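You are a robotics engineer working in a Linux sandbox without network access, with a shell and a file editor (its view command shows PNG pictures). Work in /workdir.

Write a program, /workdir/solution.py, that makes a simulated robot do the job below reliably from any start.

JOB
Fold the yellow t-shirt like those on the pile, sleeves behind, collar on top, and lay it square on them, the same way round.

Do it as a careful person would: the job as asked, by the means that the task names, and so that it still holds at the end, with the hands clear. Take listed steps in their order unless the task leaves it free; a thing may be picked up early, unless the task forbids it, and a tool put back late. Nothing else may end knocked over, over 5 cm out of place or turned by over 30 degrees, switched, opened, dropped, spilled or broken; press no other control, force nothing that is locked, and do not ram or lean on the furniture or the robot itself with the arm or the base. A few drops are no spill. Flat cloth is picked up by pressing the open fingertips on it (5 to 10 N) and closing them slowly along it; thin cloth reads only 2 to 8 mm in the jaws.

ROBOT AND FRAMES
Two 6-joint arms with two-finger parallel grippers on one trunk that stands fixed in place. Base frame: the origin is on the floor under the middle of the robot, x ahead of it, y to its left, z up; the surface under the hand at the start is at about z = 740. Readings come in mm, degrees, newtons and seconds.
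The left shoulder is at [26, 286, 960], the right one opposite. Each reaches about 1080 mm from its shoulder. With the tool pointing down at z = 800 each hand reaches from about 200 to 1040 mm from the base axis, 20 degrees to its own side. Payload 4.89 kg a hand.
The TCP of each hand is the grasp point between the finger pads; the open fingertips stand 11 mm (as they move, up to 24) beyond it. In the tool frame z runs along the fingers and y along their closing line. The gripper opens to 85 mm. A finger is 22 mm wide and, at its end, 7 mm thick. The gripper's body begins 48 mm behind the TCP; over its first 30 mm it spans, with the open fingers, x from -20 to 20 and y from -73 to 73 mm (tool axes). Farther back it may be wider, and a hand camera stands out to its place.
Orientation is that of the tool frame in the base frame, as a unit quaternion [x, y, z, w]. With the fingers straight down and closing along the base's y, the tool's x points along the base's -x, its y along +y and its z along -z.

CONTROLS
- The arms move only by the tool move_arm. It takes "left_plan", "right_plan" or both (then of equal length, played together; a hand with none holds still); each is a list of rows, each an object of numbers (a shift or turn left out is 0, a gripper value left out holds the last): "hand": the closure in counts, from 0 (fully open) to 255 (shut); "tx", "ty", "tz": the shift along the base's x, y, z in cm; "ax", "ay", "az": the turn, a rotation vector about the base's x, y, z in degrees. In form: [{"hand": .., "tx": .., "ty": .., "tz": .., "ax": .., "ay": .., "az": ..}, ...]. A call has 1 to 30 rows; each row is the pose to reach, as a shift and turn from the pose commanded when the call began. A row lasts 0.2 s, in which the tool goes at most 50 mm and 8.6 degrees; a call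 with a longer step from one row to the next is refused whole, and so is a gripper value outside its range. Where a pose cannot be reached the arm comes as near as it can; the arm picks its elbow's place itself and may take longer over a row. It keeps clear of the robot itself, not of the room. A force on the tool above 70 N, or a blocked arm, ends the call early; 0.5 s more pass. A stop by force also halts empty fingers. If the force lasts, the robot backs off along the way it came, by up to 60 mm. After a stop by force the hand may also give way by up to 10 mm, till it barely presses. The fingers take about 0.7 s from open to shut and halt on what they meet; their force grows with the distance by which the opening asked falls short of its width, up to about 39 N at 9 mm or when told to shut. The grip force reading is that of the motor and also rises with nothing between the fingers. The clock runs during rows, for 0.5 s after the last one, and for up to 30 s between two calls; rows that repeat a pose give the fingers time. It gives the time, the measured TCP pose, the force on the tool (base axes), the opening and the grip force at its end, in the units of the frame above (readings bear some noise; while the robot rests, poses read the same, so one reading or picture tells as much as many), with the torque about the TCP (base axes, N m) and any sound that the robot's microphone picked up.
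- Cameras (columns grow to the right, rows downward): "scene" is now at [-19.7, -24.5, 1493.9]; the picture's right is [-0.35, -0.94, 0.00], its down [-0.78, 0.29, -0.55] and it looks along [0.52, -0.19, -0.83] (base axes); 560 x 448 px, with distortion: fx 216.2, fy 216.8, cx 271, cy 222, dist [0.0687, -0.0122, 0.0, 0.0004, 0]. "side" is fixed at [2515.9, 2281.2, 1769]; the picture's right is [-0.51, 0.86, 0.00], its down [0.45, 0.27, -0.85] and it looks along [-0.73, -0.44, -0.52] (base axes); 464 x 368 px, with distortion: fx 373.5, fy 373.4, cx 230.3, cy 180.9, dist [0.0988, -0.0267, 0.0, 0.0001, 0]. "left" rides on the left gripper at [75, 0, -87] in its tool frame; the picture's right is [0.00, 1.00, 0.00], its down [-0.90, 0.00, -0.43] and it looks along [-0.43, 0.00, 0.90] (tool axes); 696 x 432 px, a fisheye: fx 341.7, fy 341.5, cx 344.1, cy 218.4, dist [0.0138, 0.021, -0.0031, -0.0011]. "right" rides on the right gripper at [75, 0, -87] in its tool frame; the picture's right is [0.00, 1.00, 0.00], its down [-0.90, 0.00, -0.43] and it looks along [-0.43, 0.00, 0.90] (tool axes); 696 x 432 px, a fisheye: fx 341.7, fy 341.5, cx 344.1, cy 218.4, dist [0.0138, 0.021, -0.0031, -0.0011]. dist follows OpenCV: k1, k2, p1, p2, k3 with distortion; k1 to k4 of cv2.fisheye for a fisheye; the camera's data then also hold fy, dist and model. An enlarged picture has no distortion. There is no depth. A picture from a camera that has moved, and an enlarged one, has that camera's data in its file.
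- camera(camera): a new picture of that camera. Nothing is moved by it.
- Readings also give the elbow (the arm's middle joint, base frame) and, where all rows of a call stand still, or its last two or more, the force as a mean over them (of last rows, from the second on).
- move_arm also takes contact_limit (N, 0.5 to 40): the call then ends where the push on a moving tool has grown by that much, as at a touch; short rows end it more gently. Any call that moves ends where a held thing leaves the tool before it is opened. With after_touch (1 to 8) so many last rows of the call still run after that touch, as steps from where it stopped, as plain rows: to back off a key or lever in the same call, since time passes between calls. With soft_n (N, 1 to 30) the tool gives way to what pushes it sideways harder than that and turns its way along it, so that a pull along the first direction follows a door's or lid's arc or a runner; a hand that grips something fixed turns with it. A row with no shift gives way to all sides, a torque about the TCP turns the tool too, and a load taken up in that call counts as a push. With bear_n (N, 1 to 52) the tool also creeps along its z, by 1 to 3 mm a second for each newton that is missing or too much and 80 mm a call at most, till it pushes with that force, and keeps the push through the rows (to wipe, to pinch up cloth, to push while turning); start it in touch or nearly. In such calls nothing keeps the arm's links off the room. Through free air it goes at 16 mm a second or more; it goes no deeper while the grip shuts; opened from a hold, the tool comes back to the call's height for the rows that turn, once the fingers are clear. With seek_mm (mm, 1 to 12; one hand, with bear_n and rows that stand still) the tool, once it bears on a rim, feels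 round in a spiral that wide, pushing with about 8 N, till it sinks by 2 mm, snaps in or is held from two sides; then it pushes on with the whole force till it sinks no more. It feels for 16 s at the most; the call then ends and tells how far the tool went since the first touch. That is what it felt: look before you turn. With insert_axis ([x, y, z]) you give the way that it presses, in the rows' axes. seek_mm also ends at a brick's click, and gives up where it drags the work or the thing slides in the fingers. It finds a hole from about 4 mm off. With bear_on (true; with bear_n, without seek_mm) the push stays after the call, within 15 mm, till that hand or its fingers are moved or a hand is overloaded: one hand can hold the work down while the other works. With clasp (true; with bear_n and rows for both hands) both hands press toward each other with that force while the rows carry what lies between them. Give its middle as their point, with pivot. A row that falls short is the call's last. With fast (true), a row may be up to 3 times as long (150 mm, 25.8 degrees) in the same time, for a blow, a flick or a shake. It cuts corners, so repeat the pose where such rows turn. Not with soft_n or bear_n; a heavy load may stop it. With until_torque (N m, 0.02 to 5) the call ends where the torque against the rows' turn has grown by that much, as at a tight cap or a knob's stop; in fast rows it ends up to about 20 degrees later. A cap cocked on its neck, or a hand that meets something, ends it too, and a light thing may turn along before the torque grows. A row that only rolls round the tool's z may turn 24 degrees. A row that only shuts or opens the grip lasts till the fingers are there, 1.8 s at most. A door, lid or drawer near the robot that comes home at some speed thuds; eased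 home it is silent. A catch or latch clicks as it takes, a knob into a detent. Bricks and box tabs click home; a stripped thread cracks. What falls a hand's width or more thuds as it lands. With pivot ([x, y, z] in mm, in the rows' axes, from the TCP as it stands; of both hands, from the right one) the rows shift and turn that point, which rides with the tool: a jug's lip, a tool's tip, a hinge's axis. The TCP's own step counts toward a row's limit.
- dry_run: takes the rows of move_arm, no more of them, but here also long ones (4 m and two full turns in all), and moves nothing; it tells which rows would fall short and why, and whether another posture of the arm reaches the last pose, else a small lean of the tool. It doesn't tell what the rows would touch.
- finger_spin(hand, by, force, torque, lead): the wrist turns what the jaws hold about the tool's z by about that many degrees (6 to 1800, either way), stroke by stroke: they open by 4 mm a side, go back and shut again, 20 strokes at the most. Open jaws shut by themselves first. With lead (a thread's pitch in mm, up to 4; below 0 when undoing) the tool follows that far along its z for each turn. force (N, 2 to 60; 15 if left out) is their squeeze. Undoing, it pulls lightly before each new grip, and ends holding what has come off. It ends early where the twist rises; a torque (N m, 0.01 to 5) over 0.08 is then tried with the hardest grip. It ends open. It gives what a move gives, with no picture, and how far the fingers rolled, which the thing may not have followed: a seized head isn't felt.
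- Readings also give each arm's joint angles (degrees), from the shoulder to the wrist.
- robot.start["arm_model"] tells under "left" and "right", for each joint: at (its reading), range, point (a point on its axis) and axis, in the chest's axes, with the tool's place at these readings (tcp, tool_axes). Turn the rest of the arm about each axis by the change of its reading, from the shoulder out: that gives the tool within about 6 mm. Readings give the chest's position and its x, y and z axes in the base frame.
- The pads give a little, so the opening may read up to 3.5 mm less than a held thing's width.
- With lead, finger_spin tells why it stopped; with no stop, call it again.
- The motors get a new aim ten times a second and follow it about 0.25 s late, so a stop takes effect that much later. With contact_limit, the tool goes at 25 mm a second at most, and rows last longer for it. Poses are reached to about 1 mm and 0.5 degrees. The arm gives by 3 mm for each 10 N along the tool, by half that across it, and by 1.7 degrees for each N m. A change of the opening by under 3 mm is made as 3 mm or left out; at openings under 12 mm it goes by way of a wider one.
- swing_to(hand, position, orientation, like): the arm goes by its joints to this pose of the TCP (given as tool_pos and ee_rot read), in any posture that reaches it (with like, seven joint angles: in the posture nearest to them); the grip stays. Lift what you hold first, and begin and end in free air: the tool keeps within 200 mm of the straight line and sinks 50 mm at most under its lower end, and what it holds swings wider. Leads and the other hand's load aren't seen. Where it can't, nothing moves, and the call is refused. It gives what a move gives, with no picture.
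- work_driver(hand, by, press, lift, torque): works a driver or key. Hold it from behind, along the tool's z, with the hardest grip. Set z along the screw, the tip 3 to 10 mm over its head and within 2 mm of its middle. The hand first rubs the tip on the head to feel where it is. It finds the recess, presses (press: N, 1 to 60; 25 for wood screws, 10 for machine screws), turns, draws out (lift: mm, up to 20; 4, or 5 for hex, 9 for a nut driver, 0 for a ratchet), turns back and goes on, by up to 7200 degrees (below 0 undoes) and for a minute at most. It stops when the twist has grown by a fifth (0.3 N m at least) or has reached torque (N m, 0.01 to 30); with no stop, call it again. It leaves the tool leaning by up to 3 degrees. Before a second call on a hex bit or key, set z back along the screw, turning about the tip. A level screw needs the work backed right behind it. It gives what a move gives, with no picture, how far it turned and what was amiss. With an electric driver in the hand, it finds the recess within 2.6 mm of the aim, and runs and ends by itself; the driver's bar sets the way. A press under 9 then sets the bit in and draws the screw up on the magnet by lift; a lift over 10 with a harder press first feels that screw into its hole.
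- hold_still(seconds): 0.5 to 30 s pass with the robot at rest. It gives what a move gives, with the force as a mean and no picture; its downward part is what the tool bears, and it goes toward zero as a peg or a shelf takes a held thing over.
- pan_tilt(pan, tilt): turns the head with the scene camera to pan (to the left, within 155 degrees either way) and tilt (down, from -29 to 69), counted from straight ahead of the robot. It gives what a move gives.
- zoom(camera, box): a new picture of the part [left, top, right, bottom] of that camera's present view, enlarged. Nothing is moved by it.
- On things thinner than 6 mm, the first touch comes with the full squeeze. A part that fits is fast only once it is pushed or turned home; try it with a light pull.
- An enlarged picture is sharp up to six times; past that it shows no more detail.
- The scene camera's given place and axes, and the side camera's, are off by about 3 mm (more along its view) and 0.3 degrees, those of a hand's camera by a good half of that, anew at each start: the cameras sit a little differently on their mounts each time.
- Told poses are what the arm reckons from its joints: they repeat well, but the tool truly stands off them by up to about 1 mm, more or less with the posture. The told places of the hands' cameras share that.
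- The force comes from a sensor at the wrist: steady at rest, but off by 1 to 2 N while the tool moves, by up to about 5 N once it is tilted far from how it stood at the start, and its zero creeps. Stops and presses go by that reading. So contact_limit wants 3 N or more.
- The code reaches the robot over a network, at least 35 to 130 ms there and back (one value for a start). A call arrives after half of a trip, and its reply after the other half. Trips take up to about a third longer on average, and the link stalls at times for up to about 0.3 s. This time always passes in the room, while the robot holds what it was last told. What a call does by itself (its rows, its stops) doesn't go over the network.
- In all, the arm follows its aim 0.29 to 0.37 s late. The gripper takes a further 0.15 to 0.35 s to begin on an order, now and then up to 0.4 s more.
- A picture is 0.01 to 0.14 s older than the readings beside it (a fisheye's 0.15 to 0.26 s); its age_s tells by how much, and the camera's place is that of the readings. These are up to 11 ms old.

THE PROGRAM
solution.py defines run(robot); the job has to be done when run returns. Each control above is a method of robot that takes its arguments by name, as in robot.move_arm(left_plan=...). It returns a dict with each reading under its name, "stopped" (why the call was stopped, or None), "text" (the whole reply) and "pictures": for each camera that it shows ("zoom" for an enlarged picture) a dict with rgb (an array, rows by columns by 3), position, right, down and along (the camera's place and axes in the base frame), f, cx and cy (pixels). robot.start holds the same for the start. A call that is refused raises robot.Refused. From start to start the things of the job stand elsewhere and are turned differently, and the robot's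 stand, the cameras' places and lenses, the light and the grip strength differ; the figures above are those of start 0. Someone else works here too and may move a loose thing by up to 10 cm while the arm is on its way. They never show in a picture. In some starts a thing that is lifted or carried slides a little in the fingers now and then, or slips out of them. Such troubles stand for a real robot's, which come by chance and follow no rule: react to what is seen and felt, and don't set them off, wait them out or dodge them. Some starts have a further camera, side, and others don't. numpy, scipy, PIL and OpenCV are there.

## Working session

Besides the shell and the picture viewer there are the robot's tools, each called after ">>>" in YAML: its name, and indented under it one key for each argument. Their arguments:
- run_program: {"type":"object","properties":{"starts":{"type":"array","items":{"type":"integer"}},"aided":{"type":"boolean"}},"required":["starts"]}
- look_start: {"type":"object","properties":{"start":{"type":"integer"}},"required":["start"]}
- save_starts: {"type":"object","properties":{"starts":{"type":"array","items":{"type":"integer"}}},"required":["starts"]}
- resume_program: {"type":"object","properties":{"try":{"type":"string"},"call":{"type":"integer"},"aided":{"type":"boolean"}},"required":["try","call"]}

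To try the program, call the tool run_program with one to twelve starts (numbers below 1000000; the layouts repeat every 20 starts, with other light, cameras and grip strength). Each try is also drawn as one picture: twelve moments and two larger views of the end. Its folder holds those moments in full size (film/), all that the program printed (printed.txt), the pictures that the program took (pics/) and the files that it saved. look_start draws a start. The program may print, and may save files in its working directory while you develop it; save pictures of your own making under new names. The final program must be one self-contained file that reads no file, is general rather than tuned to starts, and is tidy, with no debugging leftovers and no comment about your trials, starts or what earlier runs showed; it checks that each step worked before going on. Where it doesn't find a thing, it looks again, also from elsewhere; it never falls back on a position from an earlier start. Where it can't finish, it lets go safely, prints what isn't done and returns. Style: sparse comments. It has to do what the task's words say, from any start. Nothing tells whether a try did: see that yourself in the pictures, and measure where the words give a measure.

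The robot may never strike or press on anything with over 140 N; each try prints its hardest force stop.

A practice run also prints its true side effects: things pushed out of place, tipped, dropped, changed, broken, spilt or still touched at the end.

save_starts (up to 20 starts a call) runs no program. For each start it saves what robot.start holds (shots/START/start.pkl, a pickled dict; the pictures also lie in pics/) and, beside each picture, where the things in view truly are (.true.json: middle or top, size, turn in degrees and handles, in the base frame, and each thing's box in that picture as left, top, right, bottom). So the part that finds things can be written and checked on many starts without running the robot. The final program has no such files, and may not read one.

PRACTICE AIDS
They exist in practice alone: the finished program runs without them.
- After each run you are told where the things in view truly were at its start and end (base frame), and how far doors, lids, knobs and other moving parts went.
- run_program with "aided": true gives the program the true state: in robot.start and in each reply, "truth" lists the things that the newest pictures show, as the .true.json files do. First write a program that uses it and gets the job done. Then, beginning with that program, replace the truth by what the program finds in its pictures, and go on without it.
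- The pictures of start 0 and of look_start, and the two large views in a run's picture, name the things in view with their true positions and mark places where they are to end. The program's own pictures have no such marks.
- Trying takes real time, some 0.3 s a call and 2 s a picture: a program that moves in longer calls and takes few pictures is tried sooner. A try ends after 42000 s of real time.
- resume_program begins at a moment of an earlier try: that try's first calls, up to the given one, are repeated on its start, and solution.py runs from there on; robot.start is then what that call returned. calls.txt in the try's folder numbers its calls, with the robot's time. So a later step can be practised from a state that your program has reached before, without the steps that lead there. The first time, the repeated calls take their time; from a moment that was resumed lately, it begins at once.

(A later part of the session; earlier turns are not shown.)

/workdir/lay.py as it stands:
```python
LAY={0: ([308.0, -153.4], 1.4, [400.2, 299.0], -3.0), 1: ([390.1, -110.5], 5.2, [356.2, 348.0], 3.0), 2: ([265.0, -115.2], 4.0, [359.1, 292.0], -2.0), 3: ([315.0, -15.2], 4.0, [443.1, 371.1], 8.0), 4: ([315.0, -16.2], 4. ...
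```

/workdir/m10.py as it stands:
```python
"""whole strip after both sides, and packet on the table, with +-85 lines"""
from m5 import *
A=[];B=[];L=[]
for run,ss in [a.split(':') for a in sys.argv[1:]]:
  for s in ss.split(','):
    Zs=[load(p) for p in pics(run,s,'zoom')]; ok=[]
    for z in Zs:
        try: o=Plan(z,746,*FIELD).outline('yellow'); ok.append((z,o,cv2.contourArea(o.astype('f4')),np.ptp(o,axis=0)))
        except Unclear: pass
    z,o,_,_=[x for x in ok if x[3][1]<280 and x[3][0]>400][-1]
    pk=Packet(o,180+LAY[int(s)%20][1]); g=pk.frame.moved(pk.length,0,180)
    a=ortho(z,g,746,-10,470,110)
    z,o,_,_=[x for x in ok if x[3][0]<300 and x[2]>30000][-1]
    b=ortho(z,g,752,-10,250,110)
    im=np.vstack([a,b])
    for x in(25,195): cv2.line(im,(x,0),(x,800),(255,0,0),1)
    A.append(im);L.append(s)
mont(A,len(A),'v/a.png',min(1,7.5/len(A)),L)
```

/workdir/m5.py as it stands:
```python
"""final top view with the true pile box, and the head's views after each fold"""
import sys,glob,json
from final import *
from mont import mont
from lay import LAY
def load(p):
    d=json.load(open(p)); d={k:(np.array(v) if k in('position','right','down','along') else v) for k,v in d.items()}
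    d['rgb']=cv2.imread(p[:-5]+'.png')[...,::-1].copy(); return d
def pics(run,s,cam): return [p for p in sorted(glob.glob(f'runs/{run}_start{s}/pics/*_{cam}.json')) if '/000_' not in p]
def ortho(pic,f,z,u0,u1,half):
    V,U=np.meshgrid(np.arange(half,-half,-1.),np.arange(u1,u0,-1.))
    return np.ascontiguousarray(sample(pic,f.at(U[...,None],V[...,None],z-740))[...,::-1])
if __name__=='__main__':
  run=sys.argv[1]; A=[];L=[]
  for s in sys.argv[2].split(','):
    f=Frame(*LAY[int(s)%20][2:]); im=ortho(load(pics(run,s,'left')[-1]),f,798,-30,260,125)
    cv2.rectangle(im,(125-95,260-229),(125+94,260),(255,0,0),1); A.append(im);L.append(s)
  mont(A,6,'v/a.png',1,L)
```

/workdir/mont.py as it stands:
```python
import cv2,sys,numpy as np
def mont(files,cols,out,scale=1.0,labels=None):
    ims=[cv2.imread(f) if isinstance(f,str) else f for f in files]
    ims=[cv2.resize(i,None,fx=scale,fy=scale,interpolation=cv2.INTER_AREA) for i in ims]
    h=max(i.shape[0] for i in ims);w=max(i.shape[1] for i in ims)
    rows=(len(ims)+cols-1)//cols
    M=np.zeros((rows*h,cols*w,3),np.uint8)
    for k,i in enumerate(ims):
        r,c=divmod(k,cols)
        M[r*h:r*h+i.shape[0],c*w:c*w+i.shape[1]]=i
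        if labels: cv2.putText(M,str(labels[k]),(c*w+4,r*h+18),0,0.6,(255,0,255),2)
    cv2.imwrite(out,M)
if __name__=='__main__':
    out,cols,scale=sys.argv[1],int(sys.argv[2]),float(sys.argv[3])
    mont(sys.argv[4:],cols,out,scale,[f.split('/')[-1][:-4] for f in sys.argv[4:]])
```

>>> run_program:
  starts: [220,223,224,225,226,227,231,232,233,234,236,239]

```text
start 220: the program ran to its end; ended at 129 s after 126 calls; force stops 0; side effects: none; picture: runs/043_start220/film.png
truly, at the start (base frame, mm): yellow t-shirt middle [528.0, -148.0, 742.0], its own corners (two of the hem, then the upper outer ends) [[755.0, 24.0, 742.0], [763.0, -309.0, 742.0], [420.0, -403.0, 743.0], [407.0, 101.0, 743.0]], the middle of its top edge [325.0, -153.0, 742.0], 100% lying open; jam jar middle [543.0, -509.0, 773.0], turned -90.0 degrees; folded t-shirt middle [514.0, 293.0, 771.0], turned -93.0 degrees; jam jar middle [543.0, -595.0, 773.0], turned -90.0 degrees; folded t-shirt middle [524.0, 293.0, 750.0], turned -95.0 degrees; jam jar middle [464.0, -552.0, 773.0], turned -90.0 degrees; jam jar middle [543.0, -681.0, 773.0], turned -90.0 degrees; washing basket middle [790.0, 265.0, 777.0], turned -88.0 degrees; jam jar middle [464.0, -638.0, 773.0], turned -90.0 degrees; jar clip middle [388.0, -514.0, 760.0], turned -84.0 degrees
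truly, at the end (base frame, mm): yellow t-shirt middle [514.0, 299.0, 794.0], its own corners (two of the hem, then the upper outer ends) [[603.0, 338.0, 786.0], [602.0, 247.0, 784.0], [564.0, 350.0, 793.0], [572.0, 256.0, 804.0]], the middle of its top edge [631.0, 309.0, 780.0], 28% lying open; folded t-shirt middle [514.0, 293.0, 771.0], turned -93.0 degrees; folded t-shirt middle [524.0, 293.0, 750.0], turned -95.0 degrees; jam jar middle [543.0, -509.0, 773.0], turned -90.0 degrees; washing basket middle [790.0, 265.0, 777.0], turned -88.0 degrees; jam jar middle [464.0, -552.0, 773.0], turned -90.0 degrees; jam jar middle [543.0, -595.0, 773.0], turned -90.0 degrees; jar clip middle [388.0, -514.0, 760.0], turned -84.0 degrees; jam jar middle [464.0, -638.0, 773.0], turned -90.0 degrees; jam jar middle [543.0, -681.0, 773.0], turned -90.0 degrees; jar clip middle [388.0, -610.0, 760.0], turned -94.0 degrees; jar clip middle [309.0, -562.0, 760.0], turned -97.0 degrees
The shirt measures 222 x 182 mm, the pile 218 x 177 mm; edges within 18 mm, turned by 4 degrees.

start 223: the program ran to its end; ended at 125 s after 116 calls; force stops 0; side effects: none; picture: runs/043_start223/film.png
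truly, at the start (base frame, mm): yellow t-shirt middle [534.0, 0.0, 742.0], its own corners (two of the hem, then the upper outer ends) [[753.0, 182.0, 742.0], [777.0, -150.0, 742.0], [437.0, -260.0, 743.0], [402.0, 243.0, 743.0]], the middle of its top edge [332.0, -15.0, 742.0], 100% lying open; jam jar middle [593.0, -409.0, 773.0], turned -90.0 degrees; folded t-shirt middle [556.0, 387.0, 771.0], turned -82.0 degrees; jam jar middle [514.0, -452.0, 773.0], turned -90.0 degrees; folded t-shirt middle [567.0, 397.0, 750.0], turned -85.0 degrees; jar clip middle [438.0, -414.0, 760.0], turned -84.0 degrees; jam jar middle [593.0, -495.0, 773.0], turned -90.0 degrees; washing basket middle [840.0, 365.0, 777.0], turned -88.0 degrees; jam jar middle [514.0, -538.0, 773.0], turned -90.0 degrees; jar clip middle [438.0, -510.0, 760.0], turned -94.0 degrees; jar clip middle [359.0, -462.0, 760.0], turned -97.0 degrees; jam jar middle [593.0, -581.0, 773.0], turned -90.0 degrees
truly, at the end (base frame, mm): yellow t-shirt middle [533.0, 389.0, 796.0], its own corners (two of the hem, then the upper outer ends) [[631.0, 448.0, 788.0], [641.0, 359.0, 790.0], [552.0, 460.0, 803.0], [563.0, 333.0, 791.0]], the middle of its top edge [639.0, 416.0, 788.0], 25% lying open; jam jar middle [593.0, -409.0, 773.0], turned -90.0 degrees; folded t-shirt middle [556.0, 387.0, 771.0], turned -82.0 degrees; folded t-shirt middle [567.0, 397.0, 750.0], turned -85.0 degrees; jam jar middle [514.0, -452.0, 773.0], turned -90.0 degrees; jam jar middle [593.0, -495.0, 773.0], turned -90.0 degrees; jar clip middle [438.0, -414.0, 760.0], turned -84.0 degrees; jam jar middle [514.0, -538.0, 773.0], turned -90.0 degrees; jam jar middle [593.0, -581.0, 773.0], turned -90.0 degrees; jar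 clip middle [438.0, -510.0, 760.0], turned -94.0 degrees; washing basket middle [840.0, 365.0, 777.0], turned -88.0 degrees; jar clip middle [359.0, -462.0, 760.0], turned -97.0 degrees; jar clip middle [438.0, -606.0, 760.0], turned -81.0 degrees; jar clip middle [359.0, -558.0, 760.0], turned -87.0 degrees
The shirt measures 221 x 174 mm, the pile 219 x 177 mm; edges within 10 mm, turned by 1 degrees.

start 224: the program ran to its end; ended at 120 s after 118 calls; force stops 0; side effects: none; picture: runs/043_start224/film.png
truly, at the start (base frame, mm): yellow t-shirt middle [534.0, 0.0, 742.0], its own corners (two of the hem, then the upper outer ends) [[753.0, 182.0, 742.0], [777.0, -150.0, 742.0], [437.0, -260.0, 743.0], [402.0, 243.0, 743.0]], the middle of its top edge [332.0, -15.0, 742.0], 100% lying open; folded t-shirt middle [528.0, 377.0, 771.0], turned -82.0 degrees; folded t-shirt middle [540.0, 387.0, 750.0], turned -85.0 degrees; jam jar middle [593.0, -409.0, 773.0], turned -90.0 degrees; washing basket middle [840.0, 365.0, 777.0], turned -88.0 degrees; jam jar middle [514.0, -452.0, 773.0], turned -90.0 degrees; jam jar middle [593.0, -495.0, 773.0], turned -90.0 degrees; jar clip middle [438.0, -414.0, 760.0], turned -84.0 degrees; jam jar middle [514.0, -538.0, 773.0], turned -90.0 degrees; jam jar middle [593.0, -581.0, 773.0], turned -90.0 degrees; jar clip middle [438.0, -510.0, 760.0], turned -94.0 degrees; jar clip middle [359.0, -462.0, 760.0], turned -97.0 degrees
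truly, at the end (base frame, mm): yellow t-shirt middle [518.0, 377.0, 795.0], its own corners (two of the hem, then the upper outer ends) [[598.0, 455.0, 790.0], [597.0, 349.0, 798.0], [563.0, 441.0, 799.0], [567.0, 320.0, 793.0]], the middle of its top edge [632.0, 387.0, 783.0], 27% lying open; jam jar middle [593.0, -409.0, 773.0], turned -90.0 degrees; folded t-shirt middle [528.0, 377.0, 771.0], turned -82.0 degrees; folded t-shirt middle [540.0, 387.0, 750.0], turned -85.0 degrees; jam jar middle [514.0, -452.0, 773.0], turned -90.0 degrees; jam jar middle [593.0, -495.0, 773.0], turned -90.0 degrees; jar clip middle [438.0, -414.0, 760.0], turned -84.0 degrees; jam jar middle [514.0, -538.0, 773.0], turned -90.0 degrees; jam jar middle [593.0, -581.0, 773.0], turned -90.0 degrees; jar clip middle [438.0, -510.0, 760.0], turned -94.0 degrees; washing basket middle [840.0, 365.0, 777.0], turned -88.0 degrees; jar clip middle [359.0, -462.0, 760.0], turned -97.0 degrees; jar clip middle [438.0, -606.0, 760.0], turned -81.0 degrees; jar clip middle [359.0, -558.0, 760.0], turned -87.0 degrees
The shirt measures 228 x 182 mm, the pile 219 x 178 mm; edges within 11 mm, turned by 2 degrees.

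start 225: the program ran to its end; ended at 119 s after 116 calls; force stops 0; side effects: none; picture: runs/043_start225/film.png
truly, at the start (base frame, mm): yellow t-shirt middle [540.0, 2.0, 742.0], its own corners (two of the hem, then the upper outer ends) [[758.0, 185.0, 742.0], [783.0, -147.0, 742.0], [444.0, -259.0, 743.0], [407.0, 245.0, 743.0]], the middle of its top edge [338.0, -14.0, 742.0], 100% lying open; folded t-shirt middle [546.0, 440.0, 771.0], turned -88.0 degrees; folded t-shirt middle [556.0, 444.0, 750.0], turned -91.0 degrees; jam jar middle [593.0, -359.0, 773.0], turned -90.0 degrees; jar clip middle [438.0, -364.0, 760.0], turned -84.0 degrees; jam jar middle [514.0, -402.0, 773.0], turned -90.0 degrees; washing basket middle [840.0, 415.0, 777.0], turned -88.0 degrees; jam jar middle [593.0, -445.0, 773.0], turned -90.0 degrees; jar clip middle [359.0, -412.0, 760.0], turned -97.0 degrees
truly, at the end (base frame, mm): yellow t-shirt middle [542.0, 440.0, 796.0], its own corners (two of the hem, then the upper outer ends) [[628.0, 475.0, 790.0], [635.0, 411.0, 784.0], [584.0, 496.0, 803.0], [588.0, 383.0, 802.0]], the middle of its top edge [656.0, 445.0, 783.0], 27% lying open; jam jar middle [593.0, -359.0, 773.0], turned -90.0 degrees; jam jar middle [514.0, -402.0, 773.0], turned -90.0 degrees; jam jar middle [593.0, -445.0, 773.0], turned -90.0 degrees; folded t-shirt middle [546.0, 440.0, 771.0], turned -88.0 degrees; folded t-shirt middle [556.0, 444.0, 750.0], turned -91.0 degrees; jam jar middle [514.0, -488.0, 773.0], turned -90.0 degrees; jar clip middle [438.0, -364.0, 760.0], turned -84.0 degrees; jam jar middle [593.0, -531.0, 773.0], turned -90.0 degrees; jar clip middle [438.0, -460.0, 760.0], turned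 -94.0 degrees; jar clip middle [359.0, -412.0, 760.0], turned -97.0 degrees; washing basket middle [840.0, 415.0, 777.0], turned -88.0 degrees; jar clip middle [438.0, -556.0, 760.0], turned -81.0 degrees; jar clip middle [359.0, -508.0, 760.0], turned -87.0 degrees
The shirt measures 221 x 176 mm, the pile 218 x 177 mm; edges within 7 mm, turned by -0 degrees.

start 226: the program ran to its end; ended at 132 s after 122 calls; force stops 0; side effects: none; picture: runs/043_start226/film.png
truly, at the start (base frame, mm): yellow t-shirt middle [487.0, 15.0, 742.0], its own corners (two of the hem, then the upper outer ends) [[707.0, 196.0, 742.0], [729.0, -137.0, 742.0], [389.0, -245.0, 743.0], [356.0, 259.0, 743.0]], the middle of its top edge [285.0, 2.0, 742.0], 100% lying open; jam jar middle [543.0, -359.0, 773.0], turned -90.0 degrees; folded t-shirt middle [484.0, 438.0, 771.0], turned -94.0 degrees; folded t-shirt middle [494.0, 437.0, 750.0], turned -97.0 degrees; washing basket middle [790.0, 415.0, 777.0], turned -88.0 degrees; jam jar middle [543.0, -445.0, 773.0], turned -90.0 degrees; jam jar middle [464.0, -402.0, 773.0], turned -90.0 degrees; jar clip middle [388.0, -364.0, 760.0], turned -84.0 degrees
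truly, at the end (base frame, mm): yellow t-shirt middle [486.0, 441.0, 795.0], its own corners (two of the hem, then the upper outer ends) [[569.0, 461.0, 789.0], [558.0, 396.0, 791.0], [552.0, 485.0, 801.0], [545.0, 395.0, 795.0]], the middle of its top edge [605.0, 434.0, 771.0], 28% lying open; jam jar middle [543.0, -359.0, 773.0], turned -90.0 degrees; jam jar middle [543.0, -445.0, 773.0], turned -90.0 degrees; jam jar middle [464.0, -402.0, 773.0], turned -90.0 degrees; folded t-shirt middle [484.0, 438.0, 771.0], turned -94.0 degrees; folded t-shirt middle [494.0, 437.0, 750.0], turned -97.0 degrees; jam jar middle [464.0, -488.0, 773.0], turned -90.0 degrees; jam jar middle [543.0, -531.0, 773.0], turned -90.0 degrees; washing basket middle [790.0, 415.0, 777.0], turned -88.0 degrees; jar clip middle [388.0, -364.0, 760.0], turned -84.0 degrees; jar clip middle [388.0, -460.0, 760.0], turned -94.0 degrees; jar clip middle [309.0, -412.0, 760.0], turned -97.0 degrees; jar clip middle [388.0, -556.0, 760.0], turned -81.0 degrees; jar clip middle [309.0, -508.0, 760.0], turned -87.0 degrees
The shirt measures 229 x 180 mm, the pile 219 x 178 mm; edges within 14 mm, turned by -0 degrees.

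start 227: the program ran to its end; ended at 123 s after 116 calls; force stops 0; side effects: none; picture: runs/043_start227/film.png
truly, at the start (base frame, mm): yellow t-shirt middle [584.0, 0.0, 742.0], its own corners (two of the hem, then the upper outer ends) [[803.0, 182.0, 742.0], [827.0, -150.0, 742.0], [487.0, -260.0, 743.0], [452.0, 243.0, 743.0]], the middle of its top edge [382.0, -15.0, 742.0], 100% lying open; folded t-shirt middle [522.0, 381.0, 771.0], turned -88.0 degrees; folded t-shirt middle [532.0, 386.0, 750.0], turned -91.0 degrees; washing basket middle [890.0, 365.0, 777.0], turned -88.0 degrees; jar clip middle [488.0, -414.0, 760.0], turned -84.0 degrees; jam jar middle [643.0, -409.0, 773.0], turned -90.0 degrees; jam jar middle [564.0, -452.0, 773.0], turned -90.0 degrees; jar clip middle [409.0, -462.0, 760.0], turned -97.0 degrees; jam jar middle [643.0, -495.0, 773.0], turned -90.0 degrees
truly, at the end (base frame, mm): yellow t-shirt middle [514.0, 383.0, 796.0], its own corners (two of the hem, then the upper outer ends) [[603.0, 424.0, 794.0], [599.0, 348.0, 788.0], [560.0, 447.0, 804.0], [549.0, 324.0, 793.0]], the middle of its top edge [623.0, 392.0, 783.0], 25% lying open; jam jar middle [643.0, -409.0, 773.0], turned -90.0 degrees; folded t-shirt middle [522.0, 381.0, 771.0], turned -88.0 degrees; jam jar middle [564.0, -452.0, 773.0], turned -90.0 degrees; folded t-shirt middle [532.0, 386.0, 750.0], turned -91.0 degrees; jar clip middle [488.0, -414.0, 760.0], turned -84.0 degrees; jam jar middle [643.0, -495.0, 773.0], turned -90.0 degrees; jam jar middle [564.0, -538.0, 773.0], turned -90.0 degrees; jar clip middle [488.0, -510.0, 760.0], turned -94.0 degrees; jar clip middle [409.0, -462.0, 760.0], turned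 -97.0 degrees; jam jar middle [643.0, -581.0, 773.0], turned -90.0 degrees; washing basket middle [890.0, 365.0, 777.0], turned -88.0 degrees; jar clip middle [409.0, -558.0, 760.0], turned -87.0 degrees; jar clip middle [488.0, -606.0, 760.0], turned -81.0 degrees
The shirt measures 222 x 173 mm, the pile 217 x 176 mm; edges within 5 mm, turned by 0 degrees.

start 231: the program ran to its end; ended at 120 s after 124 calls; force stops 0; side effects: none; picture: runs/043_start231/film.png
truly, at the start (base frame, mm): yellow t-shirt middle [555.0, -61.0, 742.0], its own corners (two of the hem, then the upper outer ends) [[754.0, 143.0, 742.0], [812.0, -184.0, 742.0], [486.0, -329.0, 743.0], [398.0, 168.0, 743.0]], the middle of its top edge [355.0, -96.0, 742.0], 100% lying open; jam jar middle [593.0, -409.0, 773.0], turned -90.0 degrees; folded t-shirt middle [465.0, 363.0, 771.0], turned -84.0 degrees; folded t-shirt middle [477.0, 372.0, 750.0], turned -86.0 degrees; jam jar middle [593.0, -495.0, 773.0], turned -90.0 degrees; jam jar middle [514.0, -452.0, 773.0], turned -90.0 degrees; washing basket middle [840.0, 365.0, 777.0], turned -88.0 degrees; jar clip middle [438.0, -414.0, 760.0], turned -84.0 degrees; jam jar middle [514.0, -538.0, 773.0], turned -90.0 degrees; jam jar middle [593.0, -581.0, 773.0], turned -90.0 degrees; jar clip middle [438.0, -510.0, 760.0], turned -94.0 degrees; jar clip middle [359.0, -462.0, 760.0], turned -97.0 degrees
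truly, at the end (base frame, mm): yellow t-shirt middle [455.0, 363.0, 794.0], its own corners (two of the hem, then the upper outer ends) [[526.0, 430.0, 791.0], [537.0, 309.0, 793.0], [497.0, 420.0, 795.0], [510.0, 313.0, 797.0]], the middle of its top edge [574.0, 381.0, 782.0], 28% lying open; jam jar middle [593.0, -409.0, 773.0], turned -90.0 degrees; folded t-shirt middle [461.0, 363.0, 771.0], turned -83.0 degrees; jam jar middle [514.0, -452.0, 773.0], turned -90.0 degrees; jam jar middle [593.0, -495.0, 773.0], turned -90.0 degrees; folded t-shirt middle [473.0, 372.0, 750.0], turned -86.0 degrees; jar clip middle [438.0, -414.0, 760.0], turned -84.0 degrees; jam jar middle [514.0, -538.0, 773.0], turned -90.0 degrees; jam jar middle [593.0, -581.0, 773.0], turned -90.0 degrees; jar clip middle [438.0, -510.0, 760.0], turned -94.0 degrees; washing basket middle [840.0, 365.0, 777.0], turned -88.0 degrees; jar clip middle [359.0, -462.0, 760.0], turned -97.0 degrees; jar clip middle [438.0, -606.0, 760.0], turned -81.0 degrees; jar clip middle [359.0, -558.0, 760.0], turned -87.0 degrees
The shirt measures 226 x 190 mm, the pile 221 x 178 mm; edges within 18 mm, turned by 4 degrees.

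start 232: the program ran to its end; ended at 132 s after 127 calls; force stops 0; side effects: none; picture: runs/043_start232/film.png
truly, at the start (base frame, mm): yellow t-shirt middle [544.0, -67.0, 742.0], its own corners (two of the hem, then the upper outer ends) [[755.0, 125.0, 742.0], [793.0, -205.0, 742.0], [459.0, -331.0, 743.0], [401.0, 171.0, 743.0]], the middle of its top edge [342.0, -90.0, 742.0], 100% lying open; washing basket middle [840.0, 365.0, 777.0], turned -88.0 degrees; jam jar middle [593.0, -409.0, 773.0], turned -90.0 degrees; jar clip middle [438.0, -414.0, 760.0], turned -84.0 degrees; jam jar middle [514.0, -452.0, 773.0], turned -90.0 degrees; folded t-shirt middle [422.0, 374.0, 771.0], turned -98.0 degrees; folded t-shirt middle [432.0, 370.0, 750.0], turned -100.0 degrees; jam jar middle [593.0, -495.0, 773.0], turned -90.0 degrees; jar clip middle [359.0, -462.0, 760.0], turned -97.0 degrees; jar clip middle [438.0, -510.0, 760.0], turned -94.0 degrees; jam jar middle [514.0, -538.0, 773.0], turned -90.0 degrees
truly, at the end (base frame, mm): yellow t-shirt middle [415.0, 378.0, 796.0], its own corners (two of the hem, then the upper outer ends) [[501.0, 407.0, 792.0], [498.0, 320.0, 791.0], [462.0, 430.0, 793.0], [461.0, 315.0, 809.0]], the middle of its top edge [530.0, 365.0, 783.0], 27% lying open; jam jar middle [593.0, -409.0, 773.0], turned -90.0 degrees; jam jar middle [514.0, -452.0, 773.0], turned -90.0 degrees; jam jar middle [593.0, -495.0, 773.0], turned -90.0 degrees; folded t-shirt middle [422.0, 374.0, 771.0], turned -98.0 degrees; jar clip middle [438.0, -414.0, 760.0], turned -84.0 degrees; folded t-shirt middle [432.0, 370.0, 750.0], turned -100.0 degrees; jam jar middle [514.0, -538.0, 773.0], turned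 -90.0 degrees; jam jar middle [593.0, -581.0, 773.0], turned -90.0 degrees; jar clip middle [438.0, -510.0, 760.0], turned -94.0 degrees; washing basket middle [840.0, 365.0, 777.0], turned -88.0 degrees; jar clip middle [359.0, -462.0, 760.0], turned -97.0 degrees; jar clip middle [438.0, -606.0, 760.0], turned -81.0 degrees; jar clip middle [359.0, -558.0, 760.0], turned -87.0 degrees
The shirt measures 227 x 175 mm, the pile 218 x 177 mm; edges within 7 mm, turned by 3 degrees.

start 233: the program ran to its end; ended at 123 s after 127 calls; force stops 0; side effects: none; picture: runs/043_start233/film.png
truly, at the start (base frame, mm): yellow t-shirt middle [589.0, -147.0, 742.0], its own corners (two of the hem, then the upper outer ends) [[804.0, 40.0, 742.0], [835.0, -292.0, 742.0], [498.0, -409.0, 743.0], [451.0, 93.0, 743.0]], the middle of its top edge [387.0, -166.0, 742.0], 100% lying open; jam jar middle [593.0, -509.0, 773.0], turned -90.0 degrees; jam jar middle [514.0, -552.0, 773.0], turned -90.0 degrees; jam jar middle [593.0, -595.0, 773.0], turned -90.0 degrees; jar clip middle [438.0, -514.0, 760.0], turned -84.0 degrees; folded t-shirt middle [499.0, 282.0, 771.0], turned -87.0 degrees; folded t-shirt middle [510.0, 287.0, 750.0], turned -90.0 degrees; jam jar middle [514.0, -638.0, 773.0], turned -90.0 degrees; jam jar middle [593.0, -681.0, 773.0], turned -90.0 degrees; jar clip middle [438.0, -610.0, 760.0], turned -94.0 degrees; jar clip middle [359.0, -562.0, 760.0], turned -97.0 degrees
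truly, at the end (base frame, mm): yellow t-shirt middle [498.0, 276.0, 796.0], its own corners (two of the hem, then the upper outer ends) [[574.0, 319.0, 791.0], [590.0, 228.0, 788.0], [541.0, 331.0, 793.0], [555.0, 226.0, 808.0]], the middle of its top edge [617.0, 285.0, 776.0], 27% lying open; folded t-shirt middle [499.0, 282.0, 771.0], turned -87.0 degrees; folded t-shirt middle [510.0, 287.0, 750.0], turned -90.0 degrees; jam jar middle [593.0, -509.0, 773.0], turned -90.0 degrees; jam jar middle [514.0, -552.0, 773.0], turned -90.0 degrees; jar clip middle [438.0, -514.0, 760.0], turned -84.0 degrees; washing basket middle [840.0, 265.0, 777.0], turned -88.0 degrees; jam jar middle [593.0, -595.0, 773.0], turned -90.0 degrees; jam jar middle [514.0, -638.0, 773.0], turned -90.0 degrees; jar clip middle [438.0, -610.0, 760.0], turned -94.0 degrees; jar clip middle [359.0, -562.0, 760.0], turned -97.0 degrees; jam jar middle [593.0, -681.0, 773.0], turned -90.0 degrees
The shirt measures 224 x 181 mm, the pile 219 x 178 mm; edges within 9 mm, turned by -0 degrees.

start 234: the program ran to its end; ended at 121 s after 116 calls; force stops 0; side effects: none; picture: runs/043_start234/film.png
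truly, at the start (base frame, mm): yellow t-shirt middle [568.0, 45.0, 742.0], its own corners (two of the hem, then the upper outer ends) [[768.0, 248.0, 742.0], [824.0, -80.0, 742.0], [497.0, -223.0, 743.0], [412.0, 274.0, 743.0]], the middle of its top edge [368.0, 11.0, 742.0], 100% lying open; folded t-shirt middle [529.0, 469.0, 771.0], turned -86.0 degrees; folded t-shirt middle [541.0, 476.0, 750.0], turned -88.0 degrees; jam jar middle [643.0, -309.0, 773.0], turned -90.0 degrees; jam jar middle [564.0, -352.0, 773.0], turned -90.0 degrees; washing basket middle [890.0, 465.0, 777.0], turned -88.0 degrees; jar clip middle [488.0, -314.0, 760.0], turned -84.0 degrees; jam jar middle [643.0, -395.0, 773.0], turned -90.0 degrees; jam jar middle [564.0, -438.0, 773.0], turned -90.0 degrees; jar clip middle [488.0, -410.0, 760.0], turned -94.0 degrees; jar clip middle [409.0, -362.0, 760.0], turned -97.0 degrees; jam jar middle [643.0, -481.0, 773.0], turned -90.0 degrees
truly, at the end (base frame, mm): yellow t-shirt middle [516.0, 476.0, 796.0], its own corners (two of the hem, then the upper outer ends) [[608.0, 545.0, 798.0], [608.0, 432.0, 785.0], [555.0, 535.0, 798.0], [565.0, 427.0, 801.0]], the middle of its top edge [627.0, 498.0, 783.0], 27% lying open; jam jar middle [564.0, -352.0, 773.0], turned -90.0 degrees; jam jar middle [643.0, -309.0, 773.0], turned -90.0 degrees; jam jar middle [643.0, -395.0, 773.0], turned -90.0 degrees; jam jar middle [564.0, -438.0, 773.0], turned -90.0 degrees; jar clip middle [488.0, -314.0, 760.0], turned -84.0 degrees; jar clip middle [488.0, -410.0, 760.0], turned -94.0 degrees; jam jar middle [643.0, -481.0, 773.0], turned -90.0 degrees; folded t-shirt middle [529.0, 469.0, 771.0], turned -86.0 degrees; folded t-shirt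 middle [541.0, 476.0, 750.0], turned -88.0 degrees; jar clip middle [409.0, -362.0, 760.0], turned -97.0 degrees; jar clip middle [488.0, -506.0, 760.0], turned -81.0 degrees; jar clip middle [409.0, -458.0, 760.0], turned -87.0 degrees; washing basket middle [890.0, 465.0, 777.0], turned -88.0 degrees; cooker rack middle [520.0, -680.0, 761.0], turned -90.0 degrees; leaflet middle [819.0, -680.0, 873.0], turned -90.0 degrees
The shirt measures 225 x 179 mm, the pile 218 x 176 mm; edges within 19 mm, turned by 3 degrees.

start 236: the program ran to its end; ended at 128 s after 119 calls; force stops 0; side effects: none; picture: runs/043_start236/film.png
truly, at the start (base frame, mm): yellow t-shirt middle [645.0, -53.0, 742.0], its own corners (two of the hem, then the upper outer ends) [[876.0, 114.0, 742.0], [877.0, -219.0, 742.0], [531.0, -306.0, 743.0], [530.0, 199.0, 743.0]], the middle of its top edge [442.0, -53.0, 742.0], 100% lying open; folded t-shirt middle [659.0, 362.0, 771.0], turned -94.0 degrees; folded t-shirt middle [669.0, 361.0, 750.0], turned -97.0 degrees; jar clip middle [538.0, -414.0, 760.0], turned -84.0 degrees; jam jar middle [693.0, -409.0, 773.0], turned -90.0 degrees; jam jar middle [614.0, -452.0, 773.0], turned -90.0 degrees; jar clip middle [459.0, -462.0, 760.0], turned -97.0 degrees
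truly, at the end (base frame, mm): yellow t-shirt middle [650.0, 364.0, 796.0], its own corners (two of the hem, then the upper outer ends) [[743.0, 397.0, 788.0], [736.0, 308.0, 786.0], [716.0, 412.0, 807.0], [688.0, 313.0, 798.0]], the middle of its top edge [763.0, 366.0, 783.0], 27% lying open; folded t-shirt middle [659.0, 362.0, 771.0], turned -94.0 degrees; jam jar middle [693.0, -409.0, 773.0], turned -90.0 degrees; jam jar middle [614.0, -452.0, 773.0], turned -90.0 degrees; jar clip middle [538.0, -414.0, 760.0], turned -84.0 degrees; folded t-shirt middle [669.0, 361.0, 750.0], turned -97.0 degrees; jam jar middle [693.0, -495.0, 773.0], turned -90.0 degrees; jar clip middle [538.0, -510.0, 760.0], turned -94.0 degrees; jar clip middle [459.0, -462.0, 760.0], turned -97.0 degrees; jam jar middle [614.0, -538.0, 773.0], turned -90.0 degrees; jam jar middle [693.0, -581.0, 773.0], turned -90.0 degrees; jar clip middle [459.0, -558.0, 760.0], turned -87.0 degrees; jar clip middle [538.0, -606.0, 760.0], turned -81.0 degrees; washing basket middle [940.0, 365.0, 777.0], turned -88.0 degrees
The shirt measures 226 x 180 mm, the pile 218 x 177 mm; edges within 8 mm, turned by 1 degrees.

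start 239: the program ran to its end; ended at 129 s after 122 calls; force stops 0; side effects: none; picture: runs/043_start239/film.png
truly, at the start (base frame, mm): yellow t-shirt middle [513.0, -17.0, 742.0], its own corners (two of the hem, then the upper outer ends) [[730.0, 168.0, 742.0], [757.0, -163.0, 742.0], [419.0, -277.0, 743.0], [378.0, 226.0, 743.0]], the middle of its top edge [311.0, -33.0, 742.0], 100% lying open; jam jar middle [543.0, -359.0, 773.0], turned -90.0 degrees; folded t-shirt middle [466.0, 426.0, 771.0], turned -96.0 degrees; folded t-shirt middle [475.0, 423.0, 750.0], turned -98.0 degrees; washing basket middle [790.0, 415.0, 777.0], turned -88.0 degrees; jam jar middle [464.0, -402.0, 773.0], turned -90.0 degrees; jar clip middle [388.0, -364.0, 760.0], turned -84.0 degrees; jam jar middle [543.0, -445.0, 773.0], turned -90.0 degrees; jam jar middle [464.0, -488.0, 773.0], turned -90.0 degrees; jar clip middle [388.0, -460.0, 760.0], turned -94.0 degrees; jar clip middle [309.0, -412.0, 760.0], turned -97.0 degrees; jam jar middle [543.0, -531.0, 773.0], turned -90.0 degrees
truly, at the end (base frame, mm): yellow t-shirt middle [455.0, 421.0, 797.0], its own corners (two of the hem, then the upper outer ends) [[545.0, 467.0, 789.0], [529.0, 382.0, 793.0], [528.0, 459.0, 799.0], [489.0, 359.0, 801.0]], the middle of its top edge [577.0, 392.0, 782.0], 26% lying open; jam jar middle [543.0, -359.0, 773.0], turned -90.0 degrees; jam jar middle [543.0, -445.0, 773.0], turned -90.0 degrees; jam jar middle [464.0, -402.0, 773.0], turned -90.0 degrees; folded t-shirt middle [466.0, 426.0, 771.0], turned -96.0 degrees; folded t-shirt middle [475.0, 423.0, 750.0], turned -98.0 degrees; jam jar middle [464.0, -488.0, 773.0], turned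 -90.0 degrees; jam jar middle [543.0, -531.0, 773.0], turned -90.0 degrees; washing basket middle [790.0, 415.0, 777.0], turned -88.0 degrees; jar clip middle [388.0, -364.0, 760.0], turned -84.0 degrees; jar clip middle [388.0, -460.0, 760.0], turned -94.0 degrees; jar clip middle [309.0, -412.0, 760.0], turned -97.0 degrees; jar clip middle [388.0, -556.0, 760.0], turned -81.0 degrees; jar clip middle [309.0, -508.0, 760.0], turned -87.0 degrees
The shirt measures 232 x 173 mm, the pile 218 x 176 mm; edges within 12 mm, turned by -0 degrees.
```

```bash
cd /workdir && S=220,223,224,225,226,227,231,232,233,234,236,239; python3 m5.py 043 $S; python3 m12.py 043:$S | sed 's/strip w.*| final/final/'
```

```text
220 final box 195 median 178 out 13 4 collar off -13
223 final box 192 median 174 out 12 6 collar off 10
224 final box 198 median 181 out 10 7 collar off -8
225 final box 192 median 174 out 10 8 collar off 0
226 final box 191 median 174 out 10 7 collar off 1
227 final box 187 median 172 out 8 7 collar off 4
231 final box 200 median 182 out 13 5 collar off 0
232 final box 187 median 173 out 8 6 collar off 0
233 final box 193 median 179 out 8 6 collar off 3
234 final box 198 median 182 out 13 3 collar off 10
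236 final box 192 median 181 out 8 3 collar off 6
239 final box 183 median 170 out 7 5 collar off -16
```

View /workdir/v/a.png

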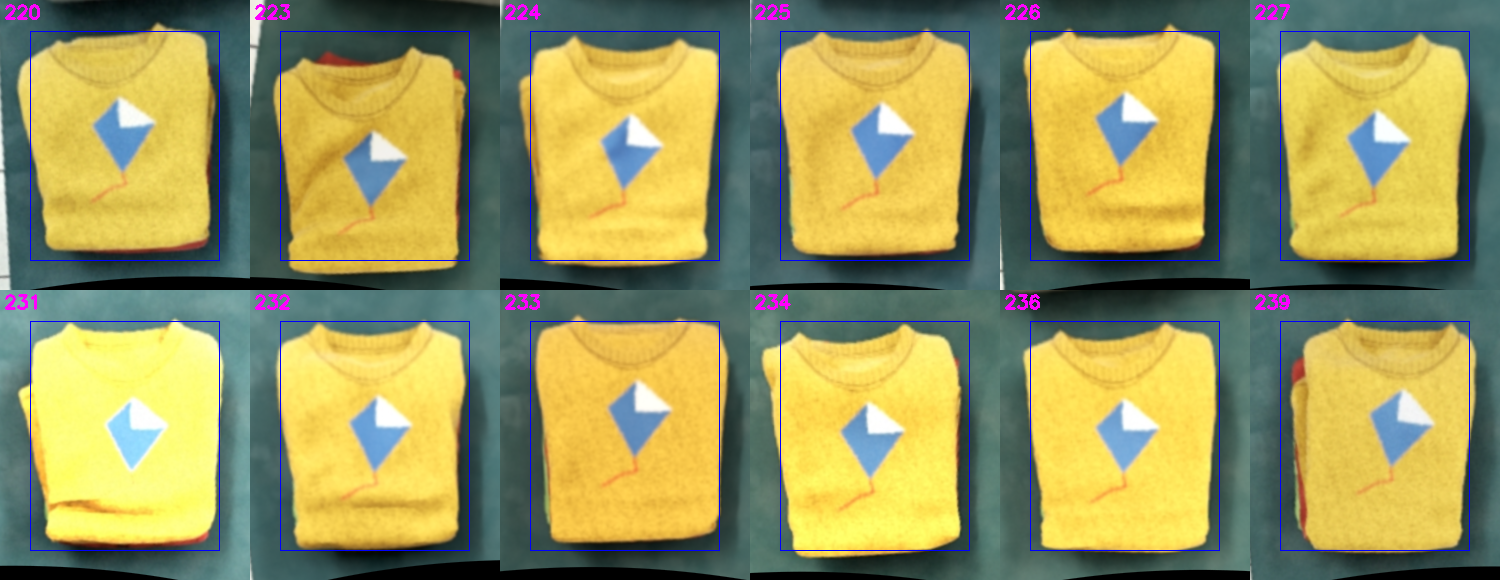

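```bash
cd /workdir && cmp final.py solution.py && cmp solution.py runs/043_start223/solution.py && cp final.py final_043.py && S=220,223,224,225,226,227,231,232,233,234,236,239; python3 replay.py 043 $S; python3 m10.py 043:223,231,220,234,239
```

```text
220 {off: [0,2,-1,5,-1,1,-5,-2],pile: (-1,-2,1.0,39),side: [80,82],pk: (227,170,0.9),skew: (-1.1),mid: [-2,3,8],w: [162,179,185],v: (-89,106),u: (8,235)} 
223 {off: [-2,0,-1,0,-6,0,-13,1],pile: (-7,-1,0.7,47),side: [82,79],pk: (233,174,0.93),skew: (2.3),mid: [1,3,4],w: [168,179,164],v: (-90,102),u: (-14,212)} 
224 {off: [1,4,0,-2,-1,0,-6,2],pile: (-7,1,0.3,44),side: [78,80],pk: (228,171,0.9),skew: (-0.2),mid: [3,6,0],w: [165,184,184],v: (-93,105),u: (-7,222)} 
225 {off: [2,-1,-1,-2,-6,-3,-10,-7],pile: (-3,0,0.4,45),side: [77,80],pk: (226,167,0.91),skew: (-1.5),mid: [-1,0,1],w: [164,174,188],v: (-95,97),u: (4,229)} 
226 {off: [3,-1,3,1,5,2,-6,-5],pile: (-1,1,0.6,37),side: [80,83],pk: (236,162,0.92),skew: (-1.3),mid: [1,4,6],w: [161,174,190],v: (-90,101),u: (7,235)} 
227 {off: [0,-2,1,1,1,2,-9,-4],pile: (-5,0,0.7,46),side: [80,76],pk: (228,169,0.94),skew: (2.1),mid: [-1,2,4],w: [164,172,184],v: (-92,97),u: (-2,224)} 
231 {off: [-4,4,-3,5,-6,-4,-10,-3],pile: (-2,-2,1.1,35),side: [80,83],pk: (231,169,0.91),skew: (0.6),mid: [-4,2,1],w: [163,183,177],v: (-95,105),u: (6,226)} 
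232 {off: [1,2,-1,3,-2,-2,-5,-2],pile: (-3,0,0.9,41),side: [79,84],pk: (228,170,0.9),skew: (-3.6),mid: [-2,3,4],w: [161,171,181],v: (-90,97),u: (0,226)} 
233 {off: [-3,0,-1,2,-4,-3,-9,-8],pile: (0,-3,1.2,43),side: [83,84],pk: (235,180,0.9),skew: (0.2),mid: [-8,-7,-6],w: [168,179,191],v: (-103,90),u: (7,233)} 
234 {off: [-1,0,-1,2,-4,-6,-7,-4],pile: (-5,0,1.1,45),side: [81,83],pk: (229,179,0.9),skew: (2.1),mid: [1,7,16],w: [172,183,191],v: (-86,112),u: (-7,225)} 
236 {off: [1,-4,0,1,-5,-6,-12,-12],pile: (-3,0,0.7,42),side: [82,82],pk: (235,180,0.91),skew: (2.1),mid: [0,2,6],w: [167,181,189],v: (-91,101),u: (-3,226)} 
239 {off: [5,7,-4,1,-1,1,-10,-10],pile: (-4,-2,1.1,42),side: [75,82],pk: (234,164,0.91),skew: (-0.8),mid: [-5,-6,-14],w: [162,175,170],v: (-99,84),u: (-3,230)} 
```

View /workdir/v/a.png

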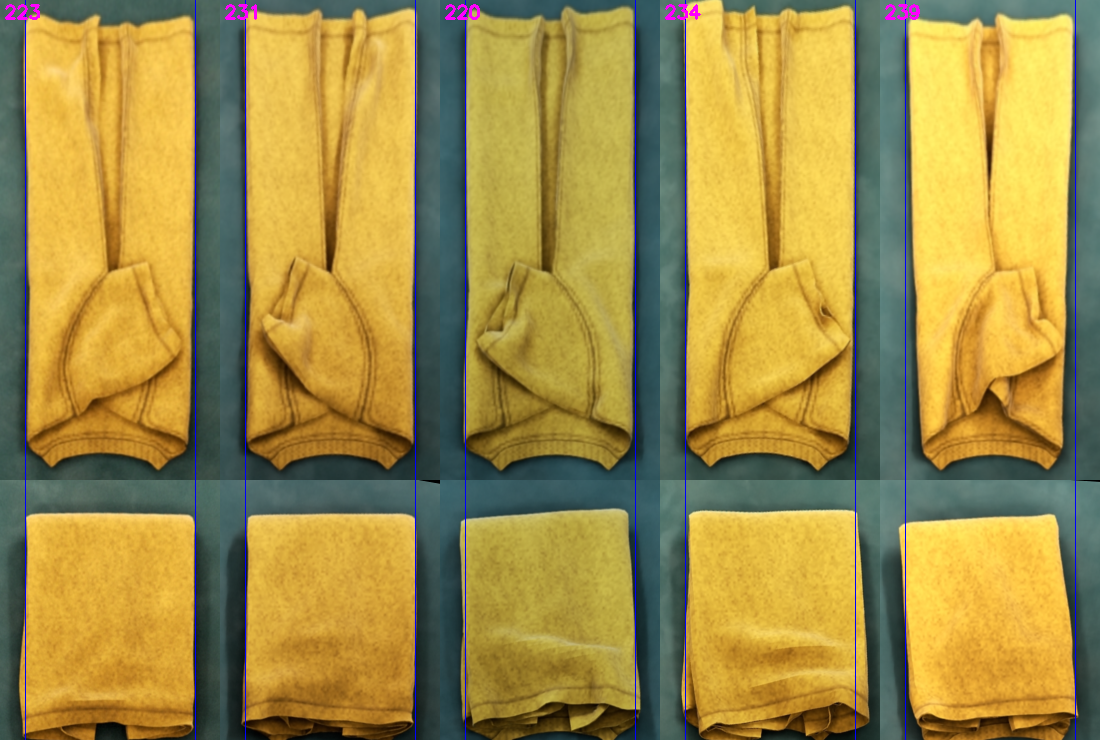

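View /workdir/runs/043_start223/film.png

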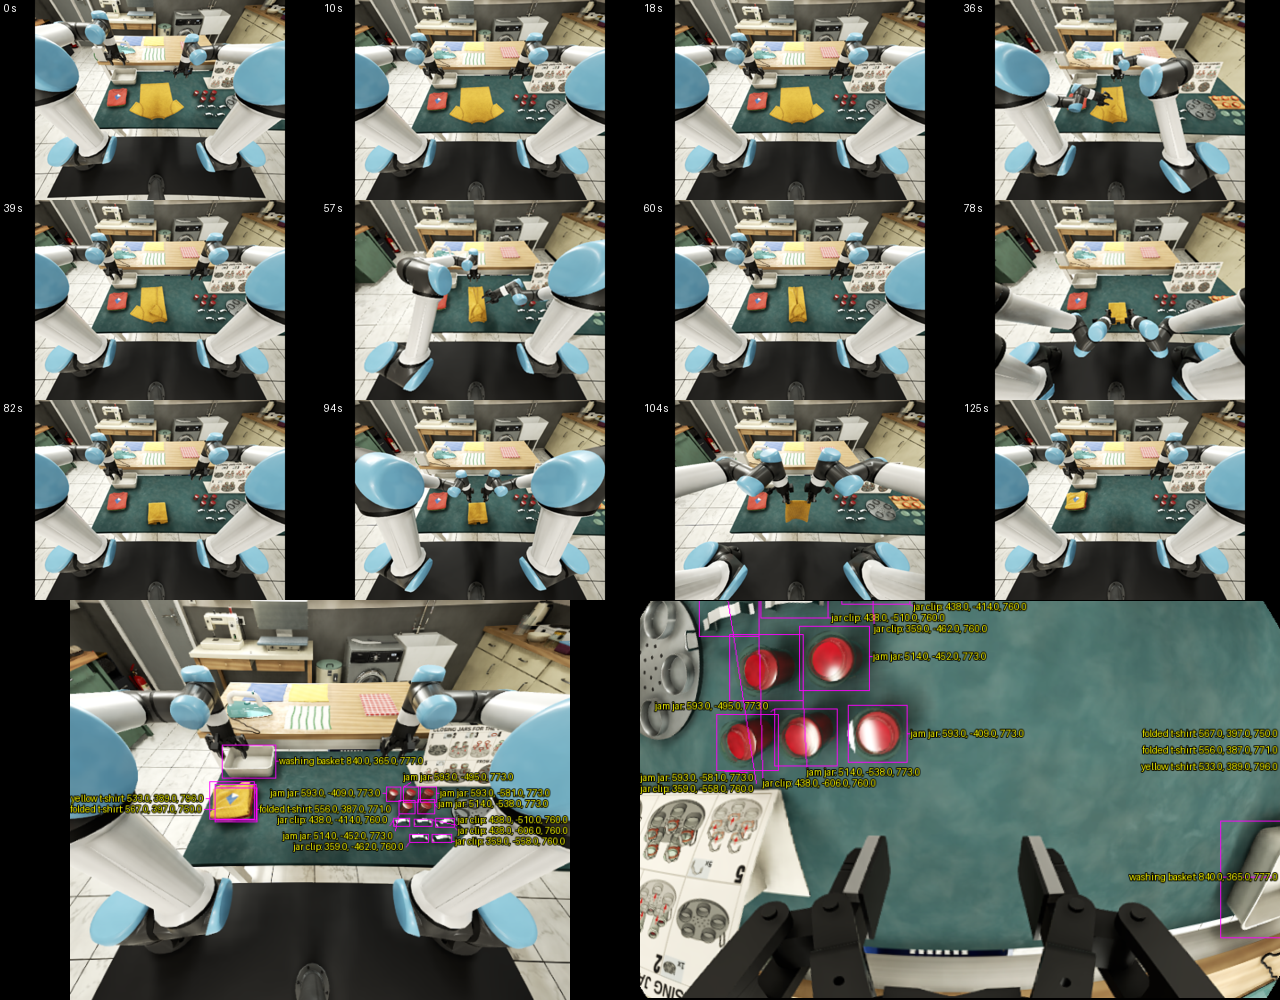

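```bash
cd /workdir && md5sum solution.py final.py final_043.py && wc -l solution.py && python3 -m py_compile solution.py && grep -n "open(\|print(\|import " solution.py
```

```text
ee3c47044c5eb5a10a6dfd631916c483  solution.py
ee3c47044c5eb5a10a6dfd631916c483  final.py
ee3c47044c5eb5a10a6dfd631916c483  final_043.py
887 solution.py
6:import cv2
7:import numpy as np
8:from scipy.spatial import cKDTree
9:from scipy.spatial.transform import Rotation as Rot
580:                print(f"Trying again: {reason}.")
870:        print(f"The shirt measures {packet.length:.0f} x {packet.width:.0f} mm, the pile {pile.length:.0f} x "
883:        print(f"Stopped: {reason}. Not done: {', '.join(job.to_do) or 'parking the hands'}.")
887:            print(f"The hands couldn't be cleared: {reason}.")
```

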